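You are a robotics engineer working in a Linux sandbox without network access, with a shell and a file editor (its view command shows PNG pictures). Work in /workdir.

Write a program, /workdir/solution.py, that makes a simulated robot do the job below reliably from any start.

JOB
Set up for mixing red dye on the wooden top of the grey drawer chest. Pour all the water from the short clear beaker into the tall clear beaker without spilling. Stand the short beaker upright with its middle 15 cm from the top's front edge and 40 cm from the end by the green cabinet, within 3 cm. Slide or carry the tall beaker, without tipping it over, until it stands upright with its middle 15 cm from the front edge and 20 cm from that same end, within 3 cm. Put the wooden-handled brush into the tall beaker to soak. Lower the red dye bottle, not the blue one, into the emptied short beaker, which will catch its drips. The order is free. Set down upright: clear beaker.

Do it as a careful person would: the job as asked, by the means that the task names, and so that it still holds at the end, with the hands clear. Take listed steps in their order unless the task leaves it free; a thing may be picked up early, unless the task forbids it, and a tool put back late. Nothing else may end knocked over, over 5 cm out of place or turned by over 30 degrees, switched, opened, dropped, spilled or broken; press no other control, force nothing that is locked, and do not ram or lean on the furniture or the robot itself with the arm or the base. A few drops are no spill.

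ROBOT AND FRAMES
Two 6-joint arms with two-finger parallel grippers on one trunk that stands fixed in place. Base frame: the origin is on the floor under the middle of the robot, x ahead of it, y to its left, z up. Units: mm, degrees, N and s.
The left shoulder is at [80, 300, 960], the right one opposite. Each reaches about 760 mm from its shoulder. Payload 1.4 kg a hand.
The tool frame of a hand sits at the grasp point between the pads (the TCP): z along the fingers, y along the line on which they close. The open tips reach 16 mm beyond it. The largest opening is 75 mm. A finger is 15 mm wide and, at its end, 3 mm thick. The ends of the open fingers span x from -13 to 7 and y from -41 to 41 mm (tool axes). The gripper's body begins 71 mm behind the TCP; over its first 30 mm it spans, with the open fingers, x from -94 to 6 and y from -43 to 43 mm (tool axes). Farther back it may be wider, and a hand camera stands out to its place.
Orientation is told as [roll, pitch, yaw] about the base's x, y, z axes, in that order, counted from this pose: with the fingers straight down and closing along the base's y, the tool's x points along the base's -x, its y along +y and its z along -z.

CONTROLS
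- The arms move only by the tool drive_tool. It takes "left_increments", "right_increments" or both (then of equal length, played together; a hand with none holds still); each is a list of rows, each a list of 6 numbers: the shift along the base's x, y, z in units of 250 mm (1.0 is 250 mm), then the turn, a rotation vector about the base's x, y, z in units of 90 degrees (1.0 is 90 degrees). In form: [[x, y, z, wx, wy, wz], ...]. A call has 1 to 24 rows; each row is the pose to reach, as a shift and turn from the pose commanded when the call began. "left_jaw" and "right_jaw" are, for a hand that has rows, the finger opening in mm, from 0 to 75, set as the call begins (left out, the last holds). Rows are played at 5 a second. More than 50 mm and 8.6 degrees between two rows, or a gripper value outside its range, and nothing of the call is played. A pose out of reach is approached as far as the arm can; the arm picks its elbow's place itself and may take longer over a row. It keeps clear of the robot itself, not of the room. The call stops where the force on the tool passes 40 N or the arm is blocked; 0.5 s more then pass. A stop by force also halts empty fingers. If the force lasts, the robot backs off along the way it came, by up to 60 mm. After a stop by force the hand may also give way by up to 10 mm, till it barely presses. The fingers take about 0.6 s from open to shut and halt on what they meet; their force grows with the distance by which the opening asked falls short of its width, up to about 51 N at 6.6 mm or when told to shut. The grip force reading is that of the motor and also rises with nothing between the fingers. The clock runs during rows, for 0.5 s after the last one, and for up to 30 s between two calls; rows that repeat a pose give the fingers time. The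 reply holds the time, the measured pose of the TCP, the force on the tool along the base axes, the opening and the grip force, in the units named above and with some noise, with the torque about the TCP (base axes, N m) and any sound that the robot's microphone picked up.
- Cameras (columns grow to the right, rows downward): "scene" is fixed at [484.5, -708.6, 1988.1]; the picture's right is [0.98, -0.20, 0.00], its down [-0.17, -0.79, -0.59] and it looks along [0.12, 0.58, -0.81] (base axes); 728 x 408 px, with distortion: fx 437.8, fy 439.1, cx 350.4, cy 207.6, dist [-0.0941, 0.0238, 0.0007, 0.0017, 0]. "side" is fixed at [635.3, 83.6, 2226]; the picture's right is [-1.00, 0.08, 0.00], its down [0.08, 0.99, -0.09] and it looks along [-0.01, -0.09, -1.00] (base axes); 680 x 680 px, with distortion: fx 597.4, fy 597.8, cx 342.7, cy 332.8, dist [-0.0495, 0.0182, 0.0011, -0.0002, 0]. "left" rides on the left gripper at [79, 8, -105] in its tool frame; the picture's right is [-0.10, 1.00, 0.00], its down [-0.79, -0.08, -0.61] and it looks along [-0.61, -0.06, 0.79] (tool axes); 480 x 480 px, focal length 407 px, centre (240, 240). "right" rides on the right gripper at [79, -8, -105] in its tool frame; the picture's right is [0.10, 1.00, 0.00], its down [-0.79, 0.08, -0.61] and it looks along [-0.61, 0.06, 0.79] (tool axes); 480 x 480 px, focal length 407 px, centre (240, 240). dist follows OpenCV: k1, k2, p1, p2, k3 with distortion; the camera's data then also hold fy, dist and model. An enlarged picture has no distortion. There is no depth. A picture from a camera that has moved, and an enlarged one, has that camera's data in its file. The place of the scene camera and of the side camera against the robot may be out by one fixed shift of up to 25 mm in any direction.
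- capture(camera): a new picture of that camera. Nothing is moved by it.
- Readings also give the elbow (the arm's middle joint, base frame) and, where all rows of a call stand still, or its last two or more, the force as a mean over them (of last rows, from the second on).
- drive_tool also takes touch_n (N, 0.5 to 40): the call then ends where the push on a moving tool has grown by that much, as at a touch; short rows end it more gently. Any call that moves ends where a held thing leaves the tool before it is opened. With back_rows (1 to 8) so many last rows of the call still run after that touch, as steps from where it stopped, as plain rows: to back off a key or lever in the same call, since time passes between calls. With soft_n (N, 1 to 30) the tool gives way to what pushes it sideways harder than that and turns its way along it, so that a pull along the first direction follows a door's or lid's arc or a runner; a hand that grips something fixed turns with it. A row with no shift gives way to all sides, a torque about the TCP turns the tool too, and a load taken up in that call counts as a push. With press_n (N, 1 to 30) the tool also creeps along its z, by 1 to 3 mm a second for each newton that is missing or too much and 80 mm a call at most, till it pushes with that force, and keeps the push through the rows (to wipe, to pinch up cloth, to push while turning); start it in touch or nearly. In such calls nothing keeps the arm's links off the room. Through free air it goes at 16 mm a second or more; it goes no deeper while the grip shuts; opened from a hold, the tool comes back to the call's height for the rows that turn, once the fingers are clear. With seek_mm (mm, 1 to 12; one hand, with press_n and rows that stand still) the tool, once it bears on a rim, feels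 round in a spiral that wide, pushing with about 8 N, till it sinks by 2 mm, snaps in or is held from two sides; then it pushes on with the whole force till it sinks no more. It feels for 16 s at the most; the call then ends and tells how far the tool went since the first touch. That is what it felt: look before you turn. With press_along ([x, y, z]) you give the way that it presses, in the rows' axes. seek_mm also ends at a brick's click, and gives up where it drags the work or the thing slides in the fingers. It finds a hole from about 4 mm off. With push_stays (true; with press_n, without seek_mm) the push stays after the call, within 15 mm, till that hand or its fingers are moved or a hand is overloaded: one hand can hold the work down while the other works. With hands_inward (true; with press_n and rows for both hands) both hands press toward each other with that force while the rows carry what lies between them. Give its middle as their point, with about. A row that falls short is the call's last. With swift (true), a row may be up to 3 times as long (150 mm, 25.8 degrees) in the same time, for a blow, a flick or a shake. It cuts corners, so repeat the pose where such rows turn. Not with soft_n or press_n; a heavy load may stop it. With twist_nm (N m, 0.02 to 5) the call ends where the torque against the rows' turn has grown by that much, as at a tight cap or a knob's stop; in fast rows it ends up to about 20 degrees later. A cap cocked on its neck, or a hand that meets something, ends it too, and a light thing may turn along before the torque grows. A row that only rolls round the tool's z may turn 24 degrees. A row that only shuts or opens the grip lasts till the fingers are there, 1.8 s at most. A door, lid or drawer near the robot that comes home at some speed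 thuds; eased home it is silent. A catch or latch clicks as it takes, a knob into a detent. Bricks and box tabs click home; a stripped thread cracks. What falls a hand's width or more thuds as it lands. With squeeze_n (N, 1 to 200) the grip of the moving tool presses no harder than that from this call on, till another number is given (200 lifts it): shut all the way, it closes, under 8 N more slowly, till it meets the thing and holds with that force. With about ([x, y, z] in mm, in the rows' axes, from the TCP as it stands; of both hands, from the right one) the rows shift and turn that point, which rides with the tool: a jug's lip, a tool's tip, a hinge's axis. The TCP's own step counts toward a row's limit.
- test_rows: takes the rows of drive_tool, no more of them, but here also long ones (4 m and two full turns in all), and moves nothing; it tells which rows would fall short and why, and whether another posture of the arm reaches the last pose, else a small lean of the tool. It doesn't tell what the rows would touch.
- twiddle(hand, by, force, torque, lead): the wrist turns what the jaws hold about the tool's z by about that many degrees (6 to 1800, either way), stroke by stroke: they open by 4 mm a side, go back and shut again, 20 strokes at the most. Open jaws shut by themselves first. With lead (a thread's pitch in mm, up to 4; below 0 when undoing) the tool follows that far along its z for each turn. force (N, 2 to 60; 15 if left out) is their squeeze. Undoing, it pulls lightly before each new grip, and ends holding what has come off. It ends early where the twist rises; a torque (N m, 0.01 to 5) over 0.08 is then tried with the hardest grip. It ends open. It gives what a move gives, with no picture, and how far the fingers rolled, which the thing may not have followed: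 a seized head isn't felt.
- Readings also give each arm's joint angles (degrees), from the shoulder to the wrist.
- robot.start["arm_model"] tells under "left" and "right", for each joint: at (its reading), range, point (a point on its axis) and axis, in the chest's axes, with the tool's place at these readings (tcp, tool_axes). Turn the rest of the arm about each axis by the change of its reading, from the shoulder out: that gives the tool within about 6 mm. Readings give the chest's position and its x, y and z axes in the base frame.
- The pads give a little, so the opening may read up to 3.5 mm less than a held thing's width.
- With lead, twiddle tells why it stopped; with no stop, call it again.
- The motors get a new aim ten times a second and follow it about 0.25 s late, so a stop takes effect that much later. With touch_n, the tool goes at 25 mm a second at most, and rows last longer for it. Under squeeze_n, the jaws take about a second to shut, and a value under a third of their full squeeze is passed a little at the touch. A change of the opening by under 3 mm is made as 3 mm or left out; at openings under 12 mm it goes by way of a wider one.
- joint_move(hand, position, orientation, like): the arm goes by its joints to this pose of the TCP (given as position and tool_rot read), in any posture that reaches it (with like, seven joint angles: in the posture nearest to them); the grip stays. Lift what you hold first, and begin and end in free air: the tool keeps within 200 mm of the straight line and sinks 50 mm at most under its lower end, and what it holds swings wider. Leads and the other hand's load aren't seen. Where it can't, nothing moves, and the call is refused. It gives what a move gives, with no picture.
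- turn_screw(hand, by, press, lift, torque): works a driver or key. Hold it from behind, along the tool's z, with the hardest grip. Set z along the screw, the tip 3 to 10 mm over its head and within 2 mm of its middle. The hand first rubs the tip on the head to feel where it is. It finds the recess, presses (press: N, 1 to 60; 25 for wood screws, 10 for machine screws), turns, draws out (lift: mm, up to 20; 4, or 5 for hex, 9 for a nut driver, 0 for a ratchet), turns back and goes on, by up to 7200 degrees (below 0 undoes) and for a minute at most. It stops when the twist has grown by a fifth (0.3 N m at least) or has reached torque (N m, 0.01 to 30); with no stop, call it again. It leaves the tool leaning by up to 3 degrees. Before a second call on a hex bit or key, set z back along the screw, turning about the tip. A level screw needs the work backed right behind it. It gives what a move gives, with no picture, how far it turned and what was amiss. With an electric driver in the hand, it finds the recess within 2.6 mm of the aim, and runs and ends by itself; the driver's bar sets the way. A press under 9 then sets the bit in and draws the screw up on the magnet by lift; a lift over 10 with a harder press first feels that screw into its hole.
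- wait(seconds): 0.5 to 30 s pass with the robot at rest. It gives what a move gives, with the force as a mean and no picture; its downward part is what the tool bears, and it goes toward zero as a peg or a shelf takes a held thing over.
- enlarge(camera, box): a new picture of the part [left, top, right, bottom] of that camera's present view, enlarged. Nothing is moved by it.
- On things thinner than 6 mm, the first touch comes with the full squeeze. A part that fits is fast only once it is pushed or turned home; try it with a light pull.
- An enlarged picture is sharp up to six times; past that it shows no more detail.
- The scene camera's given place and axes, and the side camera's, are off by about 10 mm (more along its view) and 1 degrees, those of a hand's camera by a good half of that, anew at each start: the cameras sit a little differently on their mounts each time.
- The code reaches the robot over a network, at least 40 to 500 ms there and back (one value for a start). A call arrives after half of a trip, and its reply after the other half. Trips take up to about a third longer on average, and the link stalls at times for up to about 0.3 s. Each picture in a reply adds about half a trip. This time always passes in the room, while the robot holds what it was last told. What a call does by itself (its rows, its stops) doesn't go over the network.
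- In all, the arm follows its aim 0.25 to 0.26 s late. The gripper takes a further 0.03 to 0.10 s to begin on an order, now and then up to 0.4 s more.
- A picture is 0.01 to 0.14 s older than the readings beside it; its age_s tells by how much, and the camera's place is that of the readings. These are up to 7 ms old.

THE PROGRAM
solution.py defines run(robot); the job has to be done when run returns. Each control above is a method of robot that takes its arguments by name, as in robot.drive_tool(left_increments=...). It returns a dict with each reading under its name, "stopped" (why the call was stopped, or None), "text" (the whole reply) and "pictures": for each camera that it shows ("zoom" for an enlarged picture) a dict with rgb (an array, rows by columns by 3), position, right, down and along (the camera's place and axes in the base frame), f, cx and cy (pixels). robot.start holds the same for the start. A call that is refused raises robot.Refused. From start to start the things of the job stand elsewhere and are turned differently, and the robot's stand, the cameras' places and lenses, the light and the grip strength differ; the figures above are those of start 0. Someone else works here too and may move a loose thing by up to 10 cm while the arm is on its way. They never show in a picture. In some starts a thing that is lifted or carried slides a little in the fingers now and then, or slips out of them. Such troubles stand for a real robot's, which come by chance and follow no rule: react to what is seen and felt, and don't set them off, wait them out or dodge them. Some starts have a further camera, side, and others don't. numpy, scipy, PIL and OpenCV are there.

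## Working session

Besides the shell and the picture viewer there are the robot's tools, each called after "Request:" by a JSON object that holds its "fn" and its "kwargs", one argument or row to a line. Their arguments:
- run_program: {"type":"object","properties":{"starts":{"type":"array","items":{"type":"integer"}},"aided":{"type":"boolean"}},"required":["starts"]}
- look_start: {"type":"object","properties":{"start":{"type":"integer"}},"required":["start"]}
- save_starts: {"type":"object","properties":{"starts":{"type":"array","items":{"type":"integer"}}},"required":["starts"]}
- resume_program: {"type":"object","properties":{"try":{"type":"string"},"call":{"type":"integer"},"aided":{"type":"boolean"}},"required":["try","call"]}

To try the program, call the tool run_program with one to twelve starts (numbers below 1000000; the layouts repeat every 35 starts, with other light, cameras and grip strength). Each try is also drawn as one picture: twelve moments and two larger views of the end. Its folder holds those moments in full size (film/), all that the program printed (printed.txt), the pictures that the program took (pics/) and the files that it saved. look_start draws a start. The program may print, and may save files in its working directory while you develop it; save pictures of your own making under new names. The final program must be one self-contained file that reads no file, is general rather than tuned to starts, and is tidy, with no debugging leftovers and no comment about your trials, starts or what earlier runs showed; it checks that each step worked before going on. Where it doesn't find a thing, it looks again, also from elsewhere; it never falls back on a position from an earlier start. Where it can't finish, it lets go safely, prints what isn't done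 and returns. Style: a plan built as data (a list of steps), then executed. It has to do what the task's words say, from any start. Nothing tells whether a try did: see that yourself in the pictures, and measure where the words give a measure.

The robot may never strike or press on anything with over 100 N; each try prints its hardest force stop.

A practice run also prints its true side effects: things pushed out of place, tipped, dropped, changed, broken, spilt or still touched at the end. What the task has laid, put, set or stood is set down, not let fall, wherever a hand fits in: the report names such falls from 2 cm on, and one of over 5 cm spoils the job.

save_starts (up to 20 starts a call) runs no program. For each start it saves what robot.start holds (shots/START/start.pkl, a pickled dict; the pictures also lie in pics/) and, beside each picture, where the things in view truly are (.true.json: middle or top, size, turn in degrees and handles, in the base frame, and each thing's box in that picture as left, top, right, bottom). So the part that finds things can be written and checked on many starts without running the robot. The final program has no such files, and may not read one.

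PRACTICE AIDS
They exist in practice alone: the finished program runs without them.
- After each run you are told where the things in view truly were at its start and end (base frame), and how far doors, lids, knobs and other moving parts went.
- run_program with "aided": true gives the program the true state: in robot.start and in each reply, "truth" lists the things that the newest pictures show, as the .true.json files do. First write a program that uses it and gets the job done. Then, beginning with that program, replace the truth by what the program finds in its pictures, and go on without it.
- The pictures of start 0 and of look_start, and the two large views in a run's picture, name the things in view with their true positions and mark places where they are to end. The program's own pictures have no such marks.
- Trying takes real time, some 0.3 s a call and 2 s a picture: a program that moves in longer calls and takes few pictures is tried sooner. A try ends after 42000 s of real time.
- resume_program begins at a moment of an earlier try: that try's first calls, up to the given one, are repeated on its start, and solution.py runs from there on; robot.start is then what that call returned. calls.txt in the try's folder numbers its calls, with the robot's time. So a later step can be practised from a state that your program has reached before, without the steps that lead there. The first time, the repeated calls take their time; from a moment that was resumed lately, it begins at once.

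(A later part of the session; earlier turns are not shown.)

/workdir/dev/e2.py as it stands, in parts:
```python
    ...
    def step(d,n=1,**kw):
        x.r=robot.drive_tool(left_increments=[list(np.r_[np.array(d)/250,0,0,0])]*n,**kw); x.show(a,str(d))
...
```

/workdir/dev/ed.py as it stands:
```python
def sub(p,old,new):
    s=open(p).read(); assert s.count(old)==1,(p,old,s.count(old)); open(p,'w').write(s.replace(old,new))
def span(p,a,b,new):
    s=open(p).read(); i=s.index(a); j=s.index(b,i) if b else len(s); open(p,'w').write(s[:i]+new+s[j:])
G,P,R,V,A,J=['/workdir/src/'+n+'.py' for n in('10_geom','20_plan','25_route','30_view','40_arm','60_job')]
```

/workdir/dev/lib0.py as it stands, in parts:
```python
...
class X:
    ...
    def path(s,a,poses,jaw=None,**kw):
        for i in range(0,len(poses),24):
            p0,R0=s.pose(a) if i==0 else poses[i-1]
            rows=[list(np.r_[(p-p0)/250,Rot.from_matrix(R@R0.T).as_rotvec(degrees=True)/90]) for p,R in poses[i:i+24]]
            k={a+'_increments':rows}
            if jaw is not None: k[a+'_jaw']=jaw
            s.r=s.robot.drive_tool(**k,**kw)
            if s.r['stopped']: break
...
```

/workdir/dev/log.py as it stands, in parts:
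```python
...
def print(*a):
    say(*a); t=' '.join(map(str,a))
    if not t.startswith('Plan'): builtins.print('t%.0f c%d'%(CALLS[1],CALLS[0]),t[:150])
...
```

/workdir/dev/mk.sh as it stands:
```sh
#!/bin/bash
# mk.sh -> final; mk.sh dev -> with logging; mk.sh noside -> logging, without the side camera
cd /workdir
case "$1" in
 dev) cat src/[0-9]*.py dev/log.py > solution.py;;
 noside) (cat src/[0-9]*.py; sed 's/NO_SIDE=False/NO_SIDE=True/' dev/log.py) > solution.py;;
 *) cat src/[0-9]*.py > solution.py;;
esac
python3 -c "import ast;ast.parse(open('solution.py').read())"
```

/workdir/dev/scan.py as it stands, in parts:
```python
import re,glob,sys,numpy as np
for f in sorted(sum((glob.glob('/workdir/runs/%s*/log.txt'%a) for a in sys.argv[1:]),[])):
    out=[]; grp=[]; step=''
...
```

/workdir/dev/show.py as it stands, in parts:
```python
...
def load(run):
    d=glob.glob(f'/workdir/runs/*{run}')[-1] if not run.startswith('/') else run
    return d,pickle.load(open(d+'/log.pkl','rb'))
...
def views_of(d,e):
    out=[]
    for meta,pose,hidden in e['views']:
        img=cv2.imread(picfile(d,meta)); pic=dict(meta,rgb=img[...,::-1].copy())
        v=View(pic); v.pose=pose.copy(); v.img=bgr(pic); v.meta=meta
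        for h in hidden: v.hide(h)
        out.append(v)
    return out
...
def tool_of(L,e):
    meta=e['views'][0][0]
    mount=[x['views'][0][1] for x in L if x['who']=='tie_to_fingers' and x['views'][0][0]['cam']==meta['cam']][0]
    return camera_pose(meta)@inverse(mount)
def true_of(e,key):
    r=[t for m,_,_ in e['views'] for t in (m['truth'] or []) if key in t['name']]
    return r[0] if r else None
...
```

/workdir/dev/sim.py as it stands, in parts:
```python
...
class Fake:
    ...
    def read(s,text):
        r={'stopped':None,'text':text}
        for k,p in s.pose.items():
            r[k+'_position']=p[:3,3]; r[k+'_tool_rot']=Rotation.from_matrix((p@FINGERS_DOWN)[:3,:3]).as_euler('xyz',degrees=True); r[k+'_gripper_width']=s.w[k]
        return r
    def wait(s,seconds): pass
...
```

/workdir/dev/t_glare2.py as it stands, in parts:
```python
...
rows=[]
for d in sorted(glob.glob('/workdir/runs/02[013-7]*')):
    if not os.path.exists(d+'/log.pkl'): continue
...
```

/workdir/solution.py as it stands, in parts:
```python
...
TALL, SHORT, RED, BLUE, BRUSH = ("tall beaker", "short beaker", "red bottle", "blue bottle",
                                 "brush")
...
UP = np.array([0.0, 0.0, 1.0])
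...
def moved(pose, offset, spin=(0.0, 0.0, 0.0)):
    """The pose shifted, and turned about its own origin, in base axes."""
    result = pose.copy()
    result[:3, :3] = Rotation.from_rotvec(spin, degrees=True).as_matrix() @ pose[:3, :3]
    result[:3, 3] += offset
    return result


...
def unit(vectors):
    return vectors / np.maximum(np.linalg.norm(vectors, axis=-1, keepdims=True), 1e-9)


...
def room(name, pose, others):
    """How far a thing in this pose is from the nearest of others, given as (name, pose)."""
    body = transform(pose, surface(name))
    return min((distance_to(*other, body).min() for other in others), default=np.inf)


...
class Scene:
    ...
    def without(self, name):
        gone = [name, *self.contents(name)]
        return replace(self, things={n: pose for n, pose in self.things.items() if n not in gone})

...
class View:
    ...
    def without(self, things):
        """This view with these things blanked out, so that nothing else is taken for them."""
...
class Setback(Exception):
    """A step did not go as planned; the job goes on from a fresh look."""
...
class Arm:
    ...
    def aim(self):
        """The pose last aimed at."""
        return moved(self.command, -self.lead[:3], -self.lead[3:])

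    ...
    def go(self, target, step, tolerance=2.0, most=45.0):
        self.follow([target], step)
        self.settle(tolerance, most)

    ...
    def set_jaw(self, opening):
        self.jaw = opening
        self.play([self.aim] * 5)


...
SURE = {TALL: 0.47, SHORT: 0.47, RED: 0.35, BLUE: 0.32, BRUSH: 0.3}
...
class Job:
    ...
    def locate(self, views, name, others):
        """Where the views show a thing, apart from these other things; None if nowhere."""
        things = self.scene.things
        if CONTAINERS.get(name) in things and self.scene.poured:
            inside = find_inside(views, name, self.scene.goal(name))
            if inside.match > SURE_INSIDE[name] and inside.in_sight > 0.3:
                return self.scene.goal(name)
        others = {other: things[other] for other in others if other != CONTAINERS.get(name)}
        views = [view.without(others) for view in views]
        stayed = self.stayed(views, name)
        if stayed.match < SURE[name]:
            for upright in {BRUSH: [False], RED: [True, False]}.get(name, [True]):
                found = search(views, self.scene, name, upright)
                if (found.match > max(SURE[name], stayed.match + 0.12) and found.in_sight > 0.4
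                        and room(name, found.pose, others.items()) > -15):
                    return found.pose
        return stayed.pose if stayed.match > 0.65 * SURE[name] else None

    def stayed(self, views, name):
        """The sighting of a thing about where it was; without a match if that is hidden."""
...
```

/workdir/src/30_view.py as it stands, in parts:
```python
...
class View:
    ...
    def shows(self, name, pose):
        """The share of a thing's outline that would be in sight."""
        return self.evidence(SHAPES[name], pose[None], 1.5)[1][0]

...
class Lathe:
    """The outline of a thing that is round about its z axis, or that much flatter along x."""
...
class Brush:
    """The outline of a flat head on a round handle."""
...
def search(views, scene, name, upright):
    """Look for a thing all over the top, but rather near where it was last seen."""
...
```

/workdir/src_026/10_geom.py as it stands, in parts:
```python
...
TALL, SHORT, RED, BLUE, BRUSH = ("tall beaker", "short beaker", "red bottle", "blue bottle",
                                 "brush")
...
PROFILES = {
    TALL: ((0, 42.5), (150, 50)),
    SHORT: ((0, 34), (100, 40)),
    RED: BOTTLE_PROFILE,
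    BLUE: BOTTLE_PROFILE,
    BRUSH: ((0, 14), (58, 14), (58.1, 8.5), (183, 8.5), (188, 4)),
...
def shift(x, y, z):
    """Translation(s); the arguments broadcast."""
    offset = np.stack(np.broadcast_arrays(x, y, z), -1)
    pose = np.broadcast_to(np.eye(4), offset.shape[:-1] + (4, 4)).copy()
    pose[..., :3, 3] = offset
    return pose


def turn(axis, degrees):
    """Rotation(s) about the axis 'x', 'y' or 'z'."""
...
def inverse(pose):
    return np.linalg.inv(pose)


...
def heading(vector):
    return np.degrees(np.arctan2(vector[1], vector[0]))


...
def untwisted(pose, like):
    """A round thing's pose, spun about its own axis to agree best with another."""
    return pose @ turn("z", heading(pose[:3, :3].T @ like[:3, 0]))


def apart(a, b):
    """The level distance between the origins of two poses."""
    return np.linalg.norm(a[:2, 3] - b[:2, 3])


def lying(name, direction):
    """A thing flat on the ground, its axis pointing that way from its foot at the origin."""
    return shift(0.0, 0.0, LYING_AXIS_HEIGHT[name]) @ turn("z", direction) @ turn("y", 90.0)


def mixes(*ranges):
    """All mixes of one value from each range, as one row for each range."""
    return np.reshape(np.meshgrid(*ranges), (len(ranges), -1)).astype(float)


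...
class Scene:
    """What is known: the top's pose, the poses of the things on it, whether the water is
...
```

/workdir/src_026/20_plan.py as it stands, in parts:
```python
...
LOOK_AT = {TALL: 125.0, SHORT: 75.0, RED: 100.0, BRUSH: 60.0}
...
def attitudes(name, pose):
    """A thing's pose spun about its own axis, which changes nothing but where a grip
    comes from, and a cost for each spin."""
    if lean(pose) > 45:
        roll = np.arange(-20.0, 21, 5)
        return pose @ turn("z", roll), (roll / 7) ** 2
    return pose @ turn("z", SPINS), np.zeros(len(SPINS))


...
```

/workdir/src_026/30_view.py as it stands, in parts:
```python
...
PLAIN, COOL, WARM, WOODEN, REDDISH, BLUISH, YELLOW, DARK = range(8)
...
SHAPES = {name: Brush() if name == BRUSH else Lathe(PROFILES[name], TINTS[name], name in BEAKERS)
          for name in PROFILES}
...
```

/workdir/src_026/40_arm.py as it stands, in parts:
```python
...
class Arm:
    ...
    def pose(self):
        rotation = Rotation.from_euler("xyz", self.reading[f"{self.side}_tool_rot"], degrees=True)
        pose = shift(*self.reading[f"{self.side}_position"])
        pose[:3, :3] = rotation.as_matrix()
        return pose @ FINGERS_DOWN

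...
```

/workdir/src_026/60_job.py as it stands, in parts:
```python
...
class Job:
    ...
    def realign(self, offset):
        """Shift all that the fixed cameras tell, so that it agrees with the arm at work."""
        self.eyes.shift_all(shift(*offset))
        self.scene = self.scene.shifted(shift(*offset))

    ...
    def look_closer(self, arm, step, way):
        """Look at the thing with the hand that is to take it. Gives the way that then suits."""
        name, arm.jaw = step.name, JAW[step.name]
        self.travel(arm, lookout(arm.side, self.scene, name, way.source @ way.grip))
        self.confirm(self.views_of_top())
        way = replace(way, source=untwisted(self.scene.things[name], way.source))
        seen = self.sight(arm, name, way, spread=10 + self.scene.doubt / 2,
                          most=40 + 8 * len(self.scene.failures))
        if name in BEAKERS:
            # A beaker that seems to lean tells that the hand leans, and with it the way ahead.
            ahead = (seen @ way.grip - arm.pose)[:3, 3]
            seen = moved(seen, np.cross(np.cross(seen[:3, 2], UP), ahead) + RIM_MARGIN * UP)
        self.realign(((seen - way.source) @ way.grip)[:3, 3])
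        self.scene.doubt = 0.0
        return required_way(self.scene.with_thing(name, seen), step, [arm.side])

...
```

View /workdir/v/show.png

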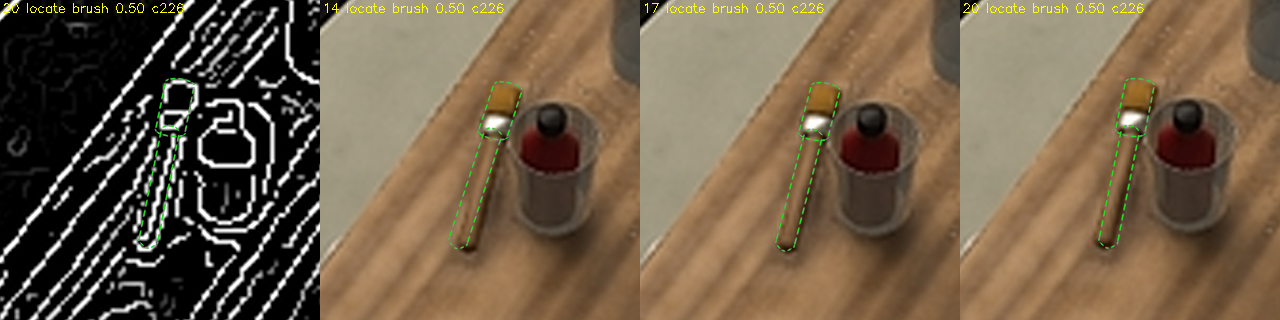

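```bash
cd /workdir/dev && export OMP_NUM_THREADS=1 OPENBLAS_NUM_THREADS=1 && cat > t_yaw2.py <<'E'
from show import *
import copy as cp
def variant(t):
    b=Brush(); b.parts=(Brush.parts[0],Lathe(PROFILES[BRUSH][2:],((188,t),))); return b
VAR=[Brush(),variant(DARK)]
rows=[]
runs=sorted(glob.glob('/workdir/runs/02[01357]*'))[int(sys.argv[1])::2]
for d in runs:
    if not os.path.exists(d+'/log.pkl'): continue
    _,L=load(d); es=[(i,e) for i,e in enumerate(L) if e['who'] in('search','locate') and e['name']==BRUSH]
    for i,e in es[:1]+es[-1:]:
        t=true_of(e,'cement brush'); top=true_of(e,'pattern chest top')
        if t is None or top is None or t['centre'][2]>945 or e['top'] is None: continue
        vs=[v for v in views_of(d,e) if v.meta['cam']=='scene']
        if not vs: continue
        TOP=shift(*top['top'])@turn('z',top['yaw'])@shift(-530.,-320.,0.)
        true=e['top']@inverse(TOP)@shift(*t['centre'][:2],920.)@lying(BRUSH,t['yaw']+180)@shift(0,0,-94.)
        if vs[0].shows(BRUSH,true)<0.8: continue
        out=[]
        for b in VAR:
            SHAPES[BRUSH]=b; r=search(vs,Scene(e['top'],{}),BRUSH,False)
            out+=[r.match,abs((heading(r.pose[:,2])-heading(true[:,2])+180)%360-180),apart(r.pose,true)]
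        rows.append((d[-12:],i,*out))
A=np.array([r[2:] for r in rows]); print(len(A)); print(np.percentile(A,[0,5,50,80,90,95,100],axis=0).round(2))
for r in rows:
    if max(r[3],r[6])>6: print(r[:2],np.round(r[2:],2).tolist())
E
(timeout 560 python3 t_yaw2.py 0 > /tmp/y0.txt 2>&1 &  timeout 560 python3 t_yaw2.py 1 > /tmp/y1.txt 2>&1; wait); cat /tmp/y0.txt /tmp/y1.txt
```

```text
50
[[4.7000e-01 3.0000e-02 3.8000e-01 3.5000e-01 1.0000e-01 1.3300e+00]
 [4.8000e-01 2.1000e-01 1.1800e+00 3.6000e-01 3.9000e-01 1.7600e+00]
 [6.0000e-01 1.1100e+00 2.9600e+00 5.1000e-01 4.4100e+00 4.3200e+00]
 [6.5000e-01 3.1700e+00 4.5000e+00 5.8000e-01 5.6400e+00 6.3600e+00]
 [6.7000e-01 4.2800e+00 4.8300e+00 6.0000e-01 6.8700e+00 8.8900e+00]
 [6.8000e-01 6.5900e+00 5.2100e+00 6.2000e-01 8.5000e+00 9.3900e+00]
 [7.0000e-01 8.0900e+00 9.7700e+00 6.5000e-01 1.3300e+01 7.7791e+02]]
('020_start111', 8) [0.7, 1.5, 1.18, 0.4, 13.27, 4.92]
('020_start111', 78) [0.69, 1.58, 1.36, 0.42, 13.3, 5.0]
('020_start128', 8) [0.47, 8.09, 2.52, 0.54, 5.2, 3.32]
('020_start128', 160) [0.47, 7.44, 2.06, 0.54, 5.72, 3.2]
('/020_start88', 8) [0.6, 1.03, 4.14, 0.41, 6.81, 4.8]
('/020_start88', 146) [0.6, 1.06, 4.51, 0.38, 6.08, 4.46]
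('021_start128', 8) [0.49, 7.13, 3.51, 0.55, 5.51, 4.62]
('023_start401', 203) [0.54, 0.6, 4.93, 0.45, 6.09, 6.36]
('027_start569', 189) [0.51, 0.39, 1.95, 0.38, 7.38, 4.07]
('027_start585', 8) [0.64, 1.19, 3.25, 0.47, 8.49, 3.55]
('027_start585', 170) [0.63, 0.97, 1.17, 0.43, 8.5, 5.55]
46
[[4.8000e-01 1.0000e-02 1.0300e+00 3.7000e-01 1.0000e+00 3.3000e-01]
 [5.1000e-01 2.2000e-01 1.1400e+00 3.9000e-01 1.4000e+00 6.7000e-01]
 [5.8000e-01 8.9000e-01 3.1100e+00 4.8000e-01 4.2700e+00 4.7000e+00]
 [6.5000e-01 2.6000e+00 5.7500e+00 5.6000e-01 6.3400e+00 9.1700e+00]
 [6.6000e-01 3.9700e+00 8.4000e+00 5.9000e-01 9.1900e+00 1.4230e+01]
 [6.8000e-01 7.9800e+00 1.0140e+01 6.1000e-01 1.0000e+01 1.6754e+02]
 [7.1000e-01 1.9350e+01 1.7430e+01 6.7000e-01 1.0750e+01 6.3202e+02]]
('020_start109', 138) [0.53, 0.35, 1.33, 0.43, 10.62, 2.81]
('020_start139', 8) [0.54, 0.8, 1.03, 0.59, 7.26, 217.54]
('/020_start90', 8) [0.53, 9.09, 5.75, 0.59, 1.39, 6.22]
('/020_start90', 124) [0.54, 17.59, 8.32, 0.59, 1.55, 6.85]
('021_start109', 8) [0.52, 0.49, 2.12, 0.41, 10.75, 1.55]
('021_start135', 169) [0.63, 0.03, 2.62, 0.46, 6.3, 4.35]
('023_start403', 176) [0.64, 0.53, 1.33, 0.41, 6.34, 3.93]
('025_start517', 10) [0.61, 1.7, 6.09, 0.37, 8.8, 10.46]
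('025_start521', 10) [0.65, 0.01, 4.18, 0.47, 7.24, 6.26]
('025_start521', 163) [0.56, 0.66, 2.9, 0.49, 9.59, 6.78]
('025_start527', 248) [0.56, 1.61, 4.15, 0.47, 7.07, 0.93]
('027_start567', 219) [0.51, 19.35, 10.45, 0.44, 4.75, 5.68]
('027_start587', 8) [0.59, 0.3, 2.8, 0.49, 9.7, 632.02]
('027_start587', 157) [0.58, 0.19, 2.94, 0.5, 10.1, 631.11]
```

```bash
cd /workdir/dev && export OMP_NUM_THREADS=1 OPENBLAS_NUM_THREADS=1 && cat > t_roll.py <<'E'
from show import *
import re
for d in sorted(glob.glob('/workdir/runs/02[013-7]*')):
    if not os.path.exists(d+'/log.pkl'): continue
    _,L=load(d); txt=open(d+'/log.txt').read(); last=None
    for i,e in enumerate(L):
        if e['who'] in('sight','look') and e['name']==BRUSH and e['spread'][0]<6 and e['views'][0][0]['call']!=last:
            last=e['views'][0][0]['call']; T=tool_of(L,e); roll=np.degrees(np.arcsin(T[2,1]))
            if abs(roll)>7.5:
                t=txt[txt.index('    %d %s brush'%(i,e['who'])):]
                m=re.search(r'set_jaw.*?(\[.*?\]) err (\[.*?\]).* w (.*)',t)
                print(d[-12:],i,'roll %.0f'%roll,m[1],m[2],m[3])
E
python3 t_roll.py; cat sim.py | head -80; cat simall.sh
```

```text
020_start116 140 roll -10 [366, 213, 938] [-1, -3, 7, -2, 1, 0] 17.2
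020_start128 170 roll 15 [425, -32, 943] [-1, -2, 7, 0, 0, 0] 17.1
020_start133 200 roll -22 [450, -134, 956] [1, -3, 16, -1, 0, 0] 16.8
020_start135 202 roll -11 [396, 150, 938] [-1, 1, 0, 0, 1, 0] 17.3
020_start137 112 roll 10 [451, 17, 936] [-4, 1, 11, 0, 1, 0] 17.1
020_start139 112 roll 10 [412, 98, 938] [-5, 0, 1, 0, 1, 0] 17.3
/020_start88 152 roll 11 [505, -100, 940] [0, -4, 5, -1, 0, 0] 17.0
021_start109 116 roll 9 [430, 83, 937] [-3, -1, 3, 0, 1, 0] 17.4
021_start122 156 roll -29 [403, 269, 940] [2, 4, 17, 0, -1, 0] 44.1
021_start128 170 roll 15 [422, -34, 942] [-5, -1, 9, 0, 1, 0] 17.2
021_start135 143 roll -10 [391, 157, 937] [-7, 3, 4, 0, 2, 0] 17.0
021_start137 170 roll 16 [487, 22, 946] [1, 2, 3, 0, 0, 0] 0.0
021_start139 122 roll 14 [412, 87, 937] [-4, -4, 11, 0, 1, 0] 17.3
023_start401 208 roll 14 [391, 74, 937] [2, -3, 6, 0, 0, 0] 17.4
023_start403 151 roll 9 [512, -102, 940] [-1, -5, 6, -1, 0, 0] 17.0
023_start403 181 roll 10 [476, -111, 942] [1, 1, 7, 0, 0, 0] 17.1
023_start404 17 roll -10 [450, -328, 938] [0, 2, 5, 0, 0, 0] 17.2
023_start407 145 roll -14 [420, -91, 937] [1, 0, 6, 0, 0, 0] 17.0
025_start519 219 roll -30 [441, 67, 952] [6, 4, 13, 1, -1, -1] 17.0
025_start520 199 roll -15 [394, 148, 939] [-2, 0, 3, 0, 1, 0] 17.0
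025_start522 237 roll 15 [451, 16, 936] [-3, -1, 5, 1, 1, 0] 17.2
025_start524 230 roll 20 [419, 88, 939] [2, -3, 9, 0, -1, 0] 16.9
025_start526 269 roll 11 [440, 102, 940] [-1, 0, -2, 0, 0, 0] 17.5
026_start529 181 roll 9 [431, 78, 937] [-3, -2, 7, 0, 1, 0] 17.0
026_start530 267 roll 10 [535, -373, 937] [-1, -1, 3, 0, 1, 0] 17.1
026_start531 176 roll 10 [407, 76, 941] [-1, -1, -2, 0, 0, 0] 17.0
026_start532 211 roll 31 [476, -73, 946] [4, -3, 9, -1, -1, 0] 17.0
026_start533 225 roll -14 [430, 156, 938] [-2, -1, 4, 0, 0, 0] 17.1
026_start534 27 roll -9 [543, 328, 937] [-4, 0, 1, 0, 1, 0] 17.0
026_start536 226 roll -11 [360, 211, 938] [-6, -1, 0, 0, 1, 0] 17.2
026_start538 206 roll -11 [383, 267, 939] [-1, -2, 2, 0, 1, 0] 17.2
026_start539 136 roll -11 [383, 233, 936] [-3, 0, 3, 0, 1, 0] 17.1
027_start565 221 roll 9 [532, -321, 936] [-4, -3, 9, 0, 1, 0] 17.1
027_start567 181 roll 30 [479, -72, 937] [6, -2, 1, 0, 0, 0] 0.0
027_start567 205 roll 35 [511, -66, 949] [-8, -2, 16, 0, 0, 0] 43.9
027_start569 43 roll -10 [545, 291, 938] [1, -1, 3, 0, 0, 0] 17.4
027_start569 199 roll 10 [543, 282, 937] [0, -5, 7, -1, 0, 0] 17.1
027_start577 146 roll -19 [402, 266, 932] [5, -1, 4, 1, -1, 0] 17.1
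027_start579 20 roll -9 [449, -325, 937] [-2, 4, 6, 1, 1, 0] 17.2
027_start582 216 roll -16 [418, -86, 937] [0, 3, 8, 0, 0, 0] 17.2
027_start585 180 roll -14 [359, 134, 944] [2, -1, 1, -1, 0, 0] 17.7
027_start589 185 roll -25 [432, 63, 947] [-2, 3, 6, -1, 1, 0] 17.0
# kinematic stand-in: no pictures, the job's own scene is the truth
import base
from base import *
S=pickle.load(open('/workdir/dev/scenes.pkl','rb'))
class Fake:
    class Refused(Exception): pass
    def __init__(s):
        s.cmd={k:v.copy() for k,v in REST.items()}; s.pose=dict(s.cmd); s.w={'left':75.,'right':75.}; s.start=s.read(''); s.t=0; s.mingap=99
    def read(s,text):
        r={'stopped':None,'text':text}
        for k,p in s.pose.items():
            r[k+'_position']=p[:3,3]; r[k+'_tool_rot']=Rotation.from_matrix((p@FINGERS_DOWN)[:3,:3]).as_euler('xyz',degrees=True); r[k+'_gripper_width']=s.w[k]
        return r
    def wait(s,seconds): pass
    def drive_tool(s,**k):
        side='left' if 'left_increments' in k else 'right'; c0=s.cmd[side]; arm=JOB.arms[side]; prev=c0; text=''
        s.w[side]=k[side+'_jaw'] or {TALL:5,SHORT:5,RED:25,BRUSH:17}[JOB.cur]
        for i,row in enumerate(k[side+'_increments']):
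            r=np.array(row)*ROW_UNITS; p=moved(c0,r[:3],r[3:]); o,sp=difference(prev,p); prev=p; s.t+=.2
            if np.linalg.norm(o)>50 or np.linalg.norm(sp)>8.6: raise s.Refused('row too long')
            sl=posture(side,p[None])[0][0]
            if sl<-3: text='out of reach: row %d short by %.1f mm'%(i+1,-2*sl); s.cmd[side]=s.pose[side]; break
            s.cmd[side]=s.pose[side]=p
            if arm.load:
                low=(p@arm.load[1])[2,3] if lean(p@arm.load[1])<45 else p[2,3]-15
                if low<JOB.scene.top[2,3]: s.pose[side]=moved(p,UP*(JOB.scene.top[2,3]-low))
        s.t+=.7
        return s.read(text)
def trial(lay,seed,verbose=False):
    global JOB
    rnd=np.random.default_rng(lay*1000+seed); out=[]
    gain={k:rnd.normal(9,6) for k in SHOULDERS}; bias={k:rnd.normal(0,6,3) for k in SHOULDERS}; acc=np.zeros(3); tilt={k:np.random.default_rng(lay*77+seed+len(k)).normal(0,2.5,2) for k in SHOULDERS}
    state=dict(move=rnd.integers(0,8),looks=0,turned=False)
    def need(side,p):
        d=(p[:3,3]-SHOULDERS[side])*[1,1,0]
        return (bias[side]+unit(d)*gain[side]*(np.linalg.norm(d)-400)/270+rnd.normal(0,2,3))*[1,1,0]-acc
    class J(Job):
        def __init__(s,robot):
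            global JOB; JOB=s
            s.eyes=Eyes.__new__(Eyes); s.eyes.corrections={}; s.robot=robot; s.arms={k:Arm(robot,k) for k in SHOULDERS}; s.scene=Scene(S[lay][0],dict(S[lay][1]),doubt=20.)
        def take_stock(s):
            s.realign(UP*(920-s.scene.top[2,3]))
            for n,p in s.scene.things.items():
                if n!=BRUSH: s.scene.things[n]=standing(*p[:2,3])
        def views_of_top(s): return []
        def survey(s,*a): return []
        def realign(s,o): acc[:2]+=o[:2]; Job.realign(s,o)
        def look_closer(s,arm,step,way):
            s.cur=step.name; state['turned']=False; w=Job.look_closer(s,arm,step,way)
            out.append('%s%s%s%.0f'%(step.name[0].upper(),'' if step.aside is None else '~',w.side[0],lean(w.grip@FINGERS_DOWN))); return w
        def travel(s,arm,target):
            if arm.load and arm.load[0]!=BRUSH:
                w=route(arm.side,s.scene.without(arm.load[0]),arm.aim,target,arm.width,arm.load)
                if w:
                    p=along(w,5.,5.)@arm.load[1]; h=p[:,2,3]-s.scene.top[2,3]; d=np.linalg.norm(np.diff(p[:,:2,3],axis=0),axis=1)
                    out.append('(%d:%.0f/%.0f)'%(len(w),d[h[1:]>28].sum(),d.sum()))
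            Job.travel(s,arm,target)
        def confirm(s,views,load=None):
            state['looks']+=1
            if state['looks']-1==state['move'] and not s.scene.container_of(s.cur):
                for _ in range(100):
                    a=rnd.uniform(0,7); old=s.scene.things[s.cur]; p=moved(old,rnd.uniform(40,100)*np.array([np.cos(a),np.sin(a),0]))
                    body=transform(p,surface(s.cur)); far=lambda q:min(apart(q,shift(*x)) for x in SHOULDERS.values())
                    if transform(inverse(s.scene.top),body)[:,:2].min()>10 and far(p)<max(far(old),660) and all(distance_to(n,q,body).min()>25 for n,q in s.scene.without(s.cur).things.items()):
                        s.scene=s.scene.with_thing(s.cur,p); raise Setback('moved')
        def sight(s,arm,name,way,spread,most):
            guess=way.source
            p=moved(guess,need(arm.side,guess)+UP*2*bias[arm.side][2]*(spread>5))
            if spread<=5: return moved(p,-RIM_MARGIN*UP*(name in BEAKERS))
            m=shift(*transform(p,[SHAPES[name].middle])[0]); d=unit((p[:3,3]-SHOULDERS[arm.side])*[1,1,0]); t=tilt[arm.side]
            return moved(m,np.zeros(3),d*t[0]+np.cross(UP,d)*t[1])@inverse(m)@p
        def check_hold(s,arm):
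            if not state['turned']: state['turned']=True; arm.load=arm.load[0],turn('y',rnd.normal(0,5))@shift(rnd.normal(0,2),0.,rnd.normal(0,3))@arm.load[1]
        def check_load(s,arm):
            s.check_hold(arm); s.realign(need(arm.side,arm.pose))
    def pr(*a):
        t=' '.join(map(str,a))
        if verbose: print(t)
        if not t.startswith('Plan'): out.append('['+t.replace('Setback: ','')[:60]+']')
    old=base.Job; base.Job=J; base.print=pr; t=time.time(); f=Fake()
export OMP_NUM_THREADS=1 OPENBLAS_NUM_THREADS=1; cd /workdir/dev
(python3 sim.py "range(0,35,2)" "$1" > /tmp/f1.txt 2>&1 & python3 sim.py "range(1,35,2)" "$1" > /tmp/f2.txt 2>&1; wait); sort -n -s /tmp/f1.txt /tmp/f2.txt | cut -c1-400
```

```bash
cd /workdir/dev && export OMP_NUM_THREADS=1 OPENBLAS_NUM_THREADS=1 && python3 - <<'E'
from ed import *
sub(G,'''def mixes(*ranges):''','''def unrolled(name, pose):
    """A lying thing's pose, spun about its own axis to the way in which it lies flat."""
    return untwisted(pose, lying(name, heading(pose[:, 2])))


def mixes(*ranges):''')
sub(P,'''        return pose @ turn("z", roll), (roll / 7) ** 2
''','''        return unrolled(name, pose) @ turn("z", roll), (roll / 5) ** 2
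''')
sub(J,'''        self.realign(((seen - way.source) @ way.grip)[:3, 3])
''','''        self.realign(((seen - way.source) @ (0, 0, LOOK_AT[name], 1))[:3])
''')
E
grep -n "red b\|Setback\|set_jaw\|!!" ../runs/027_start582/log.txt | sed -n '/put the red bottle into the short beaker: /,$p' | cut -c1-170 | head -60; python3 pics.py 2>&1 | tail -3; cat pics.py
```

```text
241:== put the red bottle into the short beaker: left pitch 80 cost 16
244:      150 confirm red b 0.49/1.00 d2
247:    153 sight red bottle m 0.81/0.69 [-4.3, 0.7, 4.4, 0.8, -4.6, 0.0]
249:== put the red bottle into the short beaker: left pitch 80 cost 16
251:    154 sight red bottle m 0.73/0.52 [2.5, -4.8, 8.0, 0.2, 0.1, -0.0]
253:  set_jaw left t298 c156 [650, 133, 1054] err [2, 0, 0, 0, 0, 0] lead [0, 0, 0, 0, 0, 0] w 23.9
254:    155 check_hold red bottle m 0.74/0.42 [-2.7, 1.3, -0.6, 0.3, 1.0, -0.0]
258:    156 check_hold red bottle m 0.76/0.42 [-1.7, 0.6, -0.9, 0.7, 1.1, 0.3]
260:    157 find_load red bottle m 0.67/0.38 [-4.6, -5.1, 1.4, 3.9, 2.0, -1.4]
261:    158 find_load red bottle m 0.67/0.38 [-4.5, -3.9, 3.3, 4.0, 1.9, 0.2]
268:   !! [165, 310.6] stopped in row 7 (left hand): the held thing left the tool; the commanded pose is now the measured one ['stopped in row 7 (left hand): the held thi
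269:Setback: stopped in row 7 (left hand): the held thing left the tool; the commanded pose is now the measured one
275:      167 locate red b 0.14/1.00 d8
276:      168 search red b 0.37/1.00 d72
284:      175 locate red b 0.36/1.00 d0
289:      180 tie_together red b 0.36/1.00 d0
292:Plan: put the red bottle into the short beaker; put the brush into the tall beaker
293:== put the red bottle into the short beaker: left pitch 75 cost 18
296:      185 confirm red b 0.34/1.00 d1
299:    188 sight red bottle m 0.35/0.63 [0.1, -7.3, 1.0, -2.5, 1.9, -0.0]
300:    189 sight red bottle m 0.46/0.66 [13.3, -9.6, -4.2, -8.0, 2.2, -0.0]
301:Setback: the hand's camera does not see the red bottle where it stood
306:      193 locate red b 0.36/1.00 d2
316:      202 locate red b 0.36/1.00 d2
321:      207 tie_together red b 0.36/1.00 d0
324:Plan: put the brush into the tall beaker; put the red bottle into the short beaker
328:      212 confirm red b 0.35/1.00 d0
337:  set_jaw right t371 c191 [418, -86, 937] err [0, 3, 8, 0, 0, 0] lead [0, 0, 0, 0, 0, 0] w 17.2
345:      220 confirm red b 0.49/0.16 d4
356:      226 confirm red b 0.30/1.00 d4
362:  set_jaw right t425 c225 [487, 62, 1091] err [-4, -3, 23, 2, -2, 0] lead [-5, -2, 23, 2, -2, -2] w 43.9
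369:      232 locate red b 0.37/1.00 d0
373:      236 tie_together red b 0.37/1.00 d0
376:== put the red bottle into the short beaker: left pitch 80 cost 24
378:      240 confirm red b 0.35/1.00 d2
380:    242 sight red bottle m 0.21/0.60 [7.5, 15.9, -5.2, -1.4, 1.2, 0.0]
381:    243 sight red bottle m 0.41/0.66 [29.8, 3.2, -4.4, -6.3, 5.4, -0.0]
382:Setback: the hand's camera does not see the red bottle where it stood
388:      248 locate red b 0.36/1.00 d0
395:      254 locate red b 0.36/1.00 d2
399:      258 tie_together red b 0.36/1.00 d0
402:Plan: put the red bottle into the short beaker
403:== put the red bottle into the short beaker: left pitch 85 cost 29
405:      262 confirm red b 0.34/1.00 d2
407:    264 sight red bottle m 0.25/0.57 [9.4, 1.3, 9.5, 2.1, -2.5, 0.0]
408:    265 sight red bottle m 0.34/0.48 [36.5, 2.4, -8.2, 1.3, 3.1, 0.0]
409:Setback: the hand's camera does not see the red bottle where it stood
415:      270 locate red b 0.34/1.00 d0
416:      271 search red b 0.34/1.00 d0
417:      272 search red b 0.52/0.83 d77
423:      277 locate red b 0.52/1.00 d0
428:      282 tie_together red b 0.52/1.00 d0
431:Not done: put the red bottle into the short beaker
432:END {'tall ': [203.0, 151.0], 'short': [401.0, 156.0], 'red b': [161.0, 285.0], 'blue ': [164.0, 424.0], 'brush': [203.0, 151.0]} [244, 476.5]
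    return _nx.concatenate(arrs, 0, dtype=dtype, casting=casting)
           ~~~~~~~~~~~~~~~^^^^^^^^^^^^^^^^^^^^^^^^^^^^^^^^^^^^^^^
ValueError: need at least one array to concatenate
import sys,glob,cv2,numpy as np,os
size=int(os.environ.get('SZ',320)); tiles=[]
for a in sys.argv[1:]:
    if 'start' in a: d='/workdir/runs/'+a; continue
    lo,hi=(a.split('-')+[a])[:2] if '-' in a else (a,a)
    for f in sorted(glob.glob(d+'/pics/*.png')):
        if int(lo)<=int(os.path.basename(f).split('_')[0])<=int(hi):
            im=cv2.imread(f); s=size/max(im.shape[:2]); im=cv2.resize(im,None,fx=s,fy=s,interpolation=cv2.INTER_AREA)[:size,:size]
            t=np.zeros((size,size,3),np.uint8); t[:im.shape[0],:im.shape[1]]=im; cv2.putText(t,os.path.basename(f)[:-4],(2,12),0,.45,(0,255,255),1); tiles.append(t)
cols=1300//size
while len(tiles)%cols: tiles.append(tiles[0]*0)
cv2.imwrite('/workdir/v/show.png',np.vstack([np.hstack(tiles[k:k+cols]) for k in range(0,len(tiles),cols)]))
```

```bash
cd /workdir/dev && export OMP_NUM_THREADS=1 OPENBLAS_NUM_THREADS=1 && sed -n 253,270p ../runs/027_start582/log.txt | cut -c1-200; sed -n 158,170p ../runs/027_start582/calls.txt | cut -c1-150;  python3 show.py 027_start582 168 189 272 265; cat slips.py; python3 slips.py 020 021 023 025 026 027 | cut -c1-200
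```

```text
  set_jaw left t298 c156 [650, 133, 1054] err [2, 0, 0, 0, 0, 0] lead [0, 0, 0, 0, 0, 0] w 23.9
    155 check_hold red bottle m 0.74/0.42 [-2.7, 1.3, -0.6, 0.3, 1.0, -0.0]
  hold: lean 3.6 w 23.9 tcp in thing [ -2.2   0.4 121.6] err [2, 0, 0, 0, 0, 0]
  realign [0.  0.  7.9]
  settle left t305 c162 [651, 133, 1075] err [1, 0, 4, 0, -1, 0] lead [-3, 0, 41, -1, -6, 0] w 23.9
    156 check_hold red bottle m 0.76/0.42 [-1.7, 0.6, -0.9, 0.7, 1.1, 0.3]
  hold: lean 3.4 w 23.9 tcp in thing [ -1.8   0.9 122.4] err [1, 0, 4, 0, -1, 0]
    157 find_load red bottle m 0.67/0.38 [-4.6, -5.1, 1.4, 3.9, 2.0, -1.4]
    158 find_load red bottle m 0.67/0.38 [-4.5, -3.9, 3.3, 4.0, 1.9, 0.2]
      159 confirm tall  0.81/0.42 d3
      160 confirm short 0.73/0.50 d0
      161 confirm blue  0.47/1.00 d3
      162 confirm brush 0.54/0.13 d3
  realign [ 2.5  8.3 -0. ]
  load: lean 5.7 level 12.0
   !! [165, 310.6] stopped in row 7 (left hand): the held thing left the tool; the commanded pose is now the measured one ['stopped in row 7 (left hand): the held thing left the tool; the commanded po
Setback: stopped in row 7 (left hand): the held thing left the tool; the commanded pose is now the measured one
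  settle left t314 c167 [614, 120, 1199] err [1, 0, -2, 0, 0, 0] lead [-4, 3, 5, 0, 0, 0] w 0.0
158 300.7 s drive_tool
159 301.8 s drive_tool
160 302.9 s drive_tool
161 304.0 s drive_tool
162 305.1 s drive_tool
163 305.4 s capture
164 306.1 s enlarge
165 310.6 s drive_tool
166 312.7 s drive_tool
167 313.8 s drive_tool
168 314.0 s enlarge
169 320.8 s drive_tool
170 321.0 s enlarge
import glob,re,pickle,sys,numpy as np
for d in sorted(sum((glob.glob('/workdir/runs/%s*'%a) for a in sys.argv[1:]),[])):
    try: txt=open(d+'/log.txt').read()
    except: continue
    ev=[(int(m[1]),float(m[2]),m[3],m.start()) for m in re.finditer(r'!! \[(\d+), ([\d.]+)\] stopped in row (\d+) \(\w+ hand\): the held thing',txt)]
    if not ev: continue
    import show
    _,L=show.load(d.split('/')[-1]); T={}
    for e in L:
        for meta,_,_ in e['views']:
            if meta.get('truth'): T[meta['call']]=meta['truth']
    for c,t,row,pos in ev:
        st=re.findall(r'== (.*)',txt[:pos])[-1]; jaw=re.findall(r'set_jaw (.*)',txt[:pos])[-1]
        n='cement brush' if 'the brush' in st else 'dye bottle' if 'bottle' in st else 'rinse beaker' if 'short' in st else 'measuring beaker'
        g=lambda k:[(x['centre'],x.get('tilt')) for x in T[k] if x['name']==n][:1]
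        b=[g(k) for k in sorted(T) if k<c and g(k)][-1:]; a=[g(k) for k in sorted(T) if k>c and g(k)][:1]
        print(d.split('/')[-1],'c',c,'t',t,'row',row,st[-60:],'|',jaw[:34],jaw[-6:],'\n     ',b,'->',a)
020_start90 c 86 t 150.5 row 7 d stand the short beaker at its place: left pitch 46 cost 26 | left t137 c77 [612, 206, 998] err   w 6.6 
      [[([607.0, 236.0, 983.0], 1)]] -> [[([589.0, 198.0, 977.0], 5)]]
021_start122 c 121 t 241.7 row 6  the red bottle into the short beaker: left pitch 50 cost 13 | left t229 c112 [652, 357, 1031] er w 25.1 
      [[([652.0, 362.0, 1003.0], 0)]] -> [[([633.0, 354.0, 985.0], 0)]]
021_start137 c 65 t 126.4 row 8 d stand the short beaker at its place: left pitch 49 cost 20 | left t110 c55 [636, 196, 1001] err  w 7.8 
      [[([634.0, 225.0, 983.0], 1)]] -> [[([661.0, 351.0, 978.0], 19)]]
023_start401 c 27 t 67.6 row 2 set the red bottle aside: left pitch 50 cost 12 | left t62 c24 [478, 142, 1037] err  w 25.4 
      [[([474.0, 140.0, 986.0], 1)]] -> [[([474.0, 138.0, 985.0], 0)]]
025_start523 c 140 t 256.9 row 7  the red bottle into the short beaker: left pitch 65 cost 13 | left t243 c130 [671, 272, 1044] er w 25.2 
      [[([673.0, 274.0, 1004.0], 1)]] -> [[([639.0, 244.0, 985.0], 0)]]
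027_start582 c 165 t 310.6 row 7  the red bottle into the short beaker: left pitch 80 cost 16 | left t298 c156 [650, 133, 1054] er w 23.9 
      [[([646.0, 141.0, 1005.0], 0)]] -> [[([687.0, 136.0, 982.0], 45)]]
```

View /workdir/v/show.png

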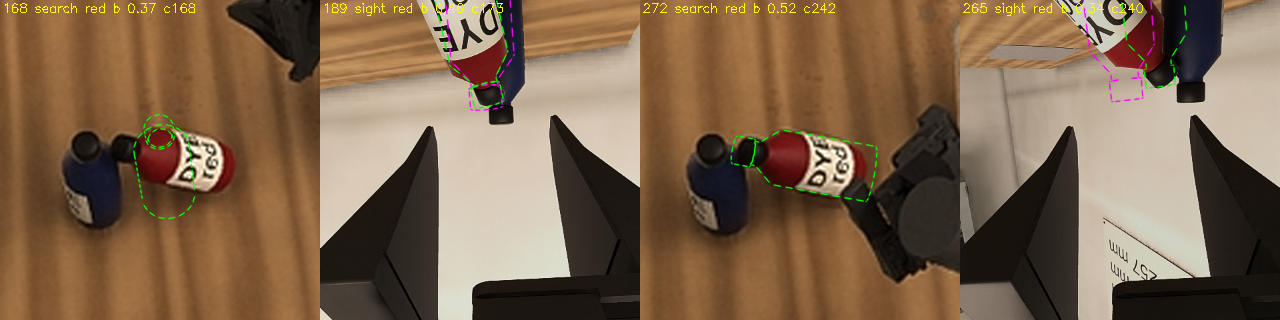

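```bash
cd /workdir/dev && export OMP_NUM_THREADS=1 OPENBLAS_NUM_THREADS=1 && python3 - <<'E'
from ed import *
sub(J,'''        stayed = self.stayed(views, name)
        if stayed.match < SURE[name]:
            for upright in {BRUSH: [False], RED: [True, False]}.get(name, [True]):
                found = search(views, self.scene, name, upright)
                if (found.match > max(SURE[name], stayed.match + 0.12) and found.in_sight > 0.4
                        and room(name, found.pose, others.items()) > -15):
                    return found.pose
        return stayed.pose if stayed.match > 0.65 * SURE[name] else None
''','''        best = self.stayed(views, name)
        if best.match < SURE[name]:
            for upright in {BRUSH: [False], RED: [True, False]}.get(name, [True]):
                found = search(views, self.scene, name, upright)
                if (found.match > max(SURE[name], best.match + 0.12) and found.in_sight > 0.4
                        and room(name, found.pose, others.items()) > -15):
                    best = found
        return best.pose if best.match > 0.65 * SURE[name] else None
''')
E
cat > t_lying.py <<'E'
from show import *
rows=[]
for d in sorted(glob.glob('/workdir/runs/02[013-7]*'))[int(sys.argv[1])::2]:
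    if not os.path.exists(d+'/log.pkl'): continue
    _,L=load(d); es=[(i,e) for i,e in enumerate(L) if e['who']=='search' and e['name']==RED]
    for i,e in es[:1]:
        vs=views_of(d,e)
        for sub in ([vs] if len(vs)==1 else [vs,vs[:1]]):
            a,b=(search(sub,Scene(e['top'],{}),RED,u) for u in(True,False))
            rows.append((d[-12:],len(sub),round(float(a.match),2),round(float(b.match),2)))
print(len(rows),sorted(rows,key=lambda r:r[2]-r[3])[:6])
E
(timeout 560 python3 t_lying.py 0 > /tmp/y0.txt 2>&1 &  timeout 560 python3 t_lying.py 1 > /tmp/y1.txt 2>&1; wait); cat /tmp/y0.txt /tmp/y1.txt
cat > topple.py <<'E'

_put=Job.put; _DONE=[]
def _topple(s,arm,step):
    if step.name==RED and not _DONE:
        _DONE.append(1); out=unit(arm.aim[:3,2]*[1,1,0]); side=np.cross(UP,out); here=(arm.pose@arm.load[1])
        sign=max((-1,1),key=lambda k:room(RED,moved(here,k*side*90),s.scene.without(RED).things.items()))
        arm.go(moved(arm.aim,-12*UP,-sign*38*out),10.); arm.set_jaw(60.); arm.go(moved(arm.aim,40*UP,sign*38*out),10.); arm.set_jaw(0.); s.robot.wait(seconds=4)
        raise Setback('practice topple')
    return _put(s,arm,step)
Job.put=_topple
E
cd .. && dev/mk.sh dev && cat dev/topple.py >> solution.py
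```

```text
46 [('026_start531', 1, 0.72, 0.76), ('026_start535', 1, 0.52, 0.56), ('026_start537', 1, 0.58, 0.61), ('025_start523', 1, 0.74, 0.76), ('021_start128', 1, 0.76, 0.77), ('023_start404', 1, 0.62, 0.63)]
44 [('021_start139', 1, 0.41, 0.47), ('026_start530', 1, 0.59, 0.64), ('020_start139', 1, 0.41, 0.44), ('021_start125', 1, 0.57, 0.6), ('025_start518', 1, 0.69, 0.72), ('020_start133', 1, 0.64, 0.65)]
```

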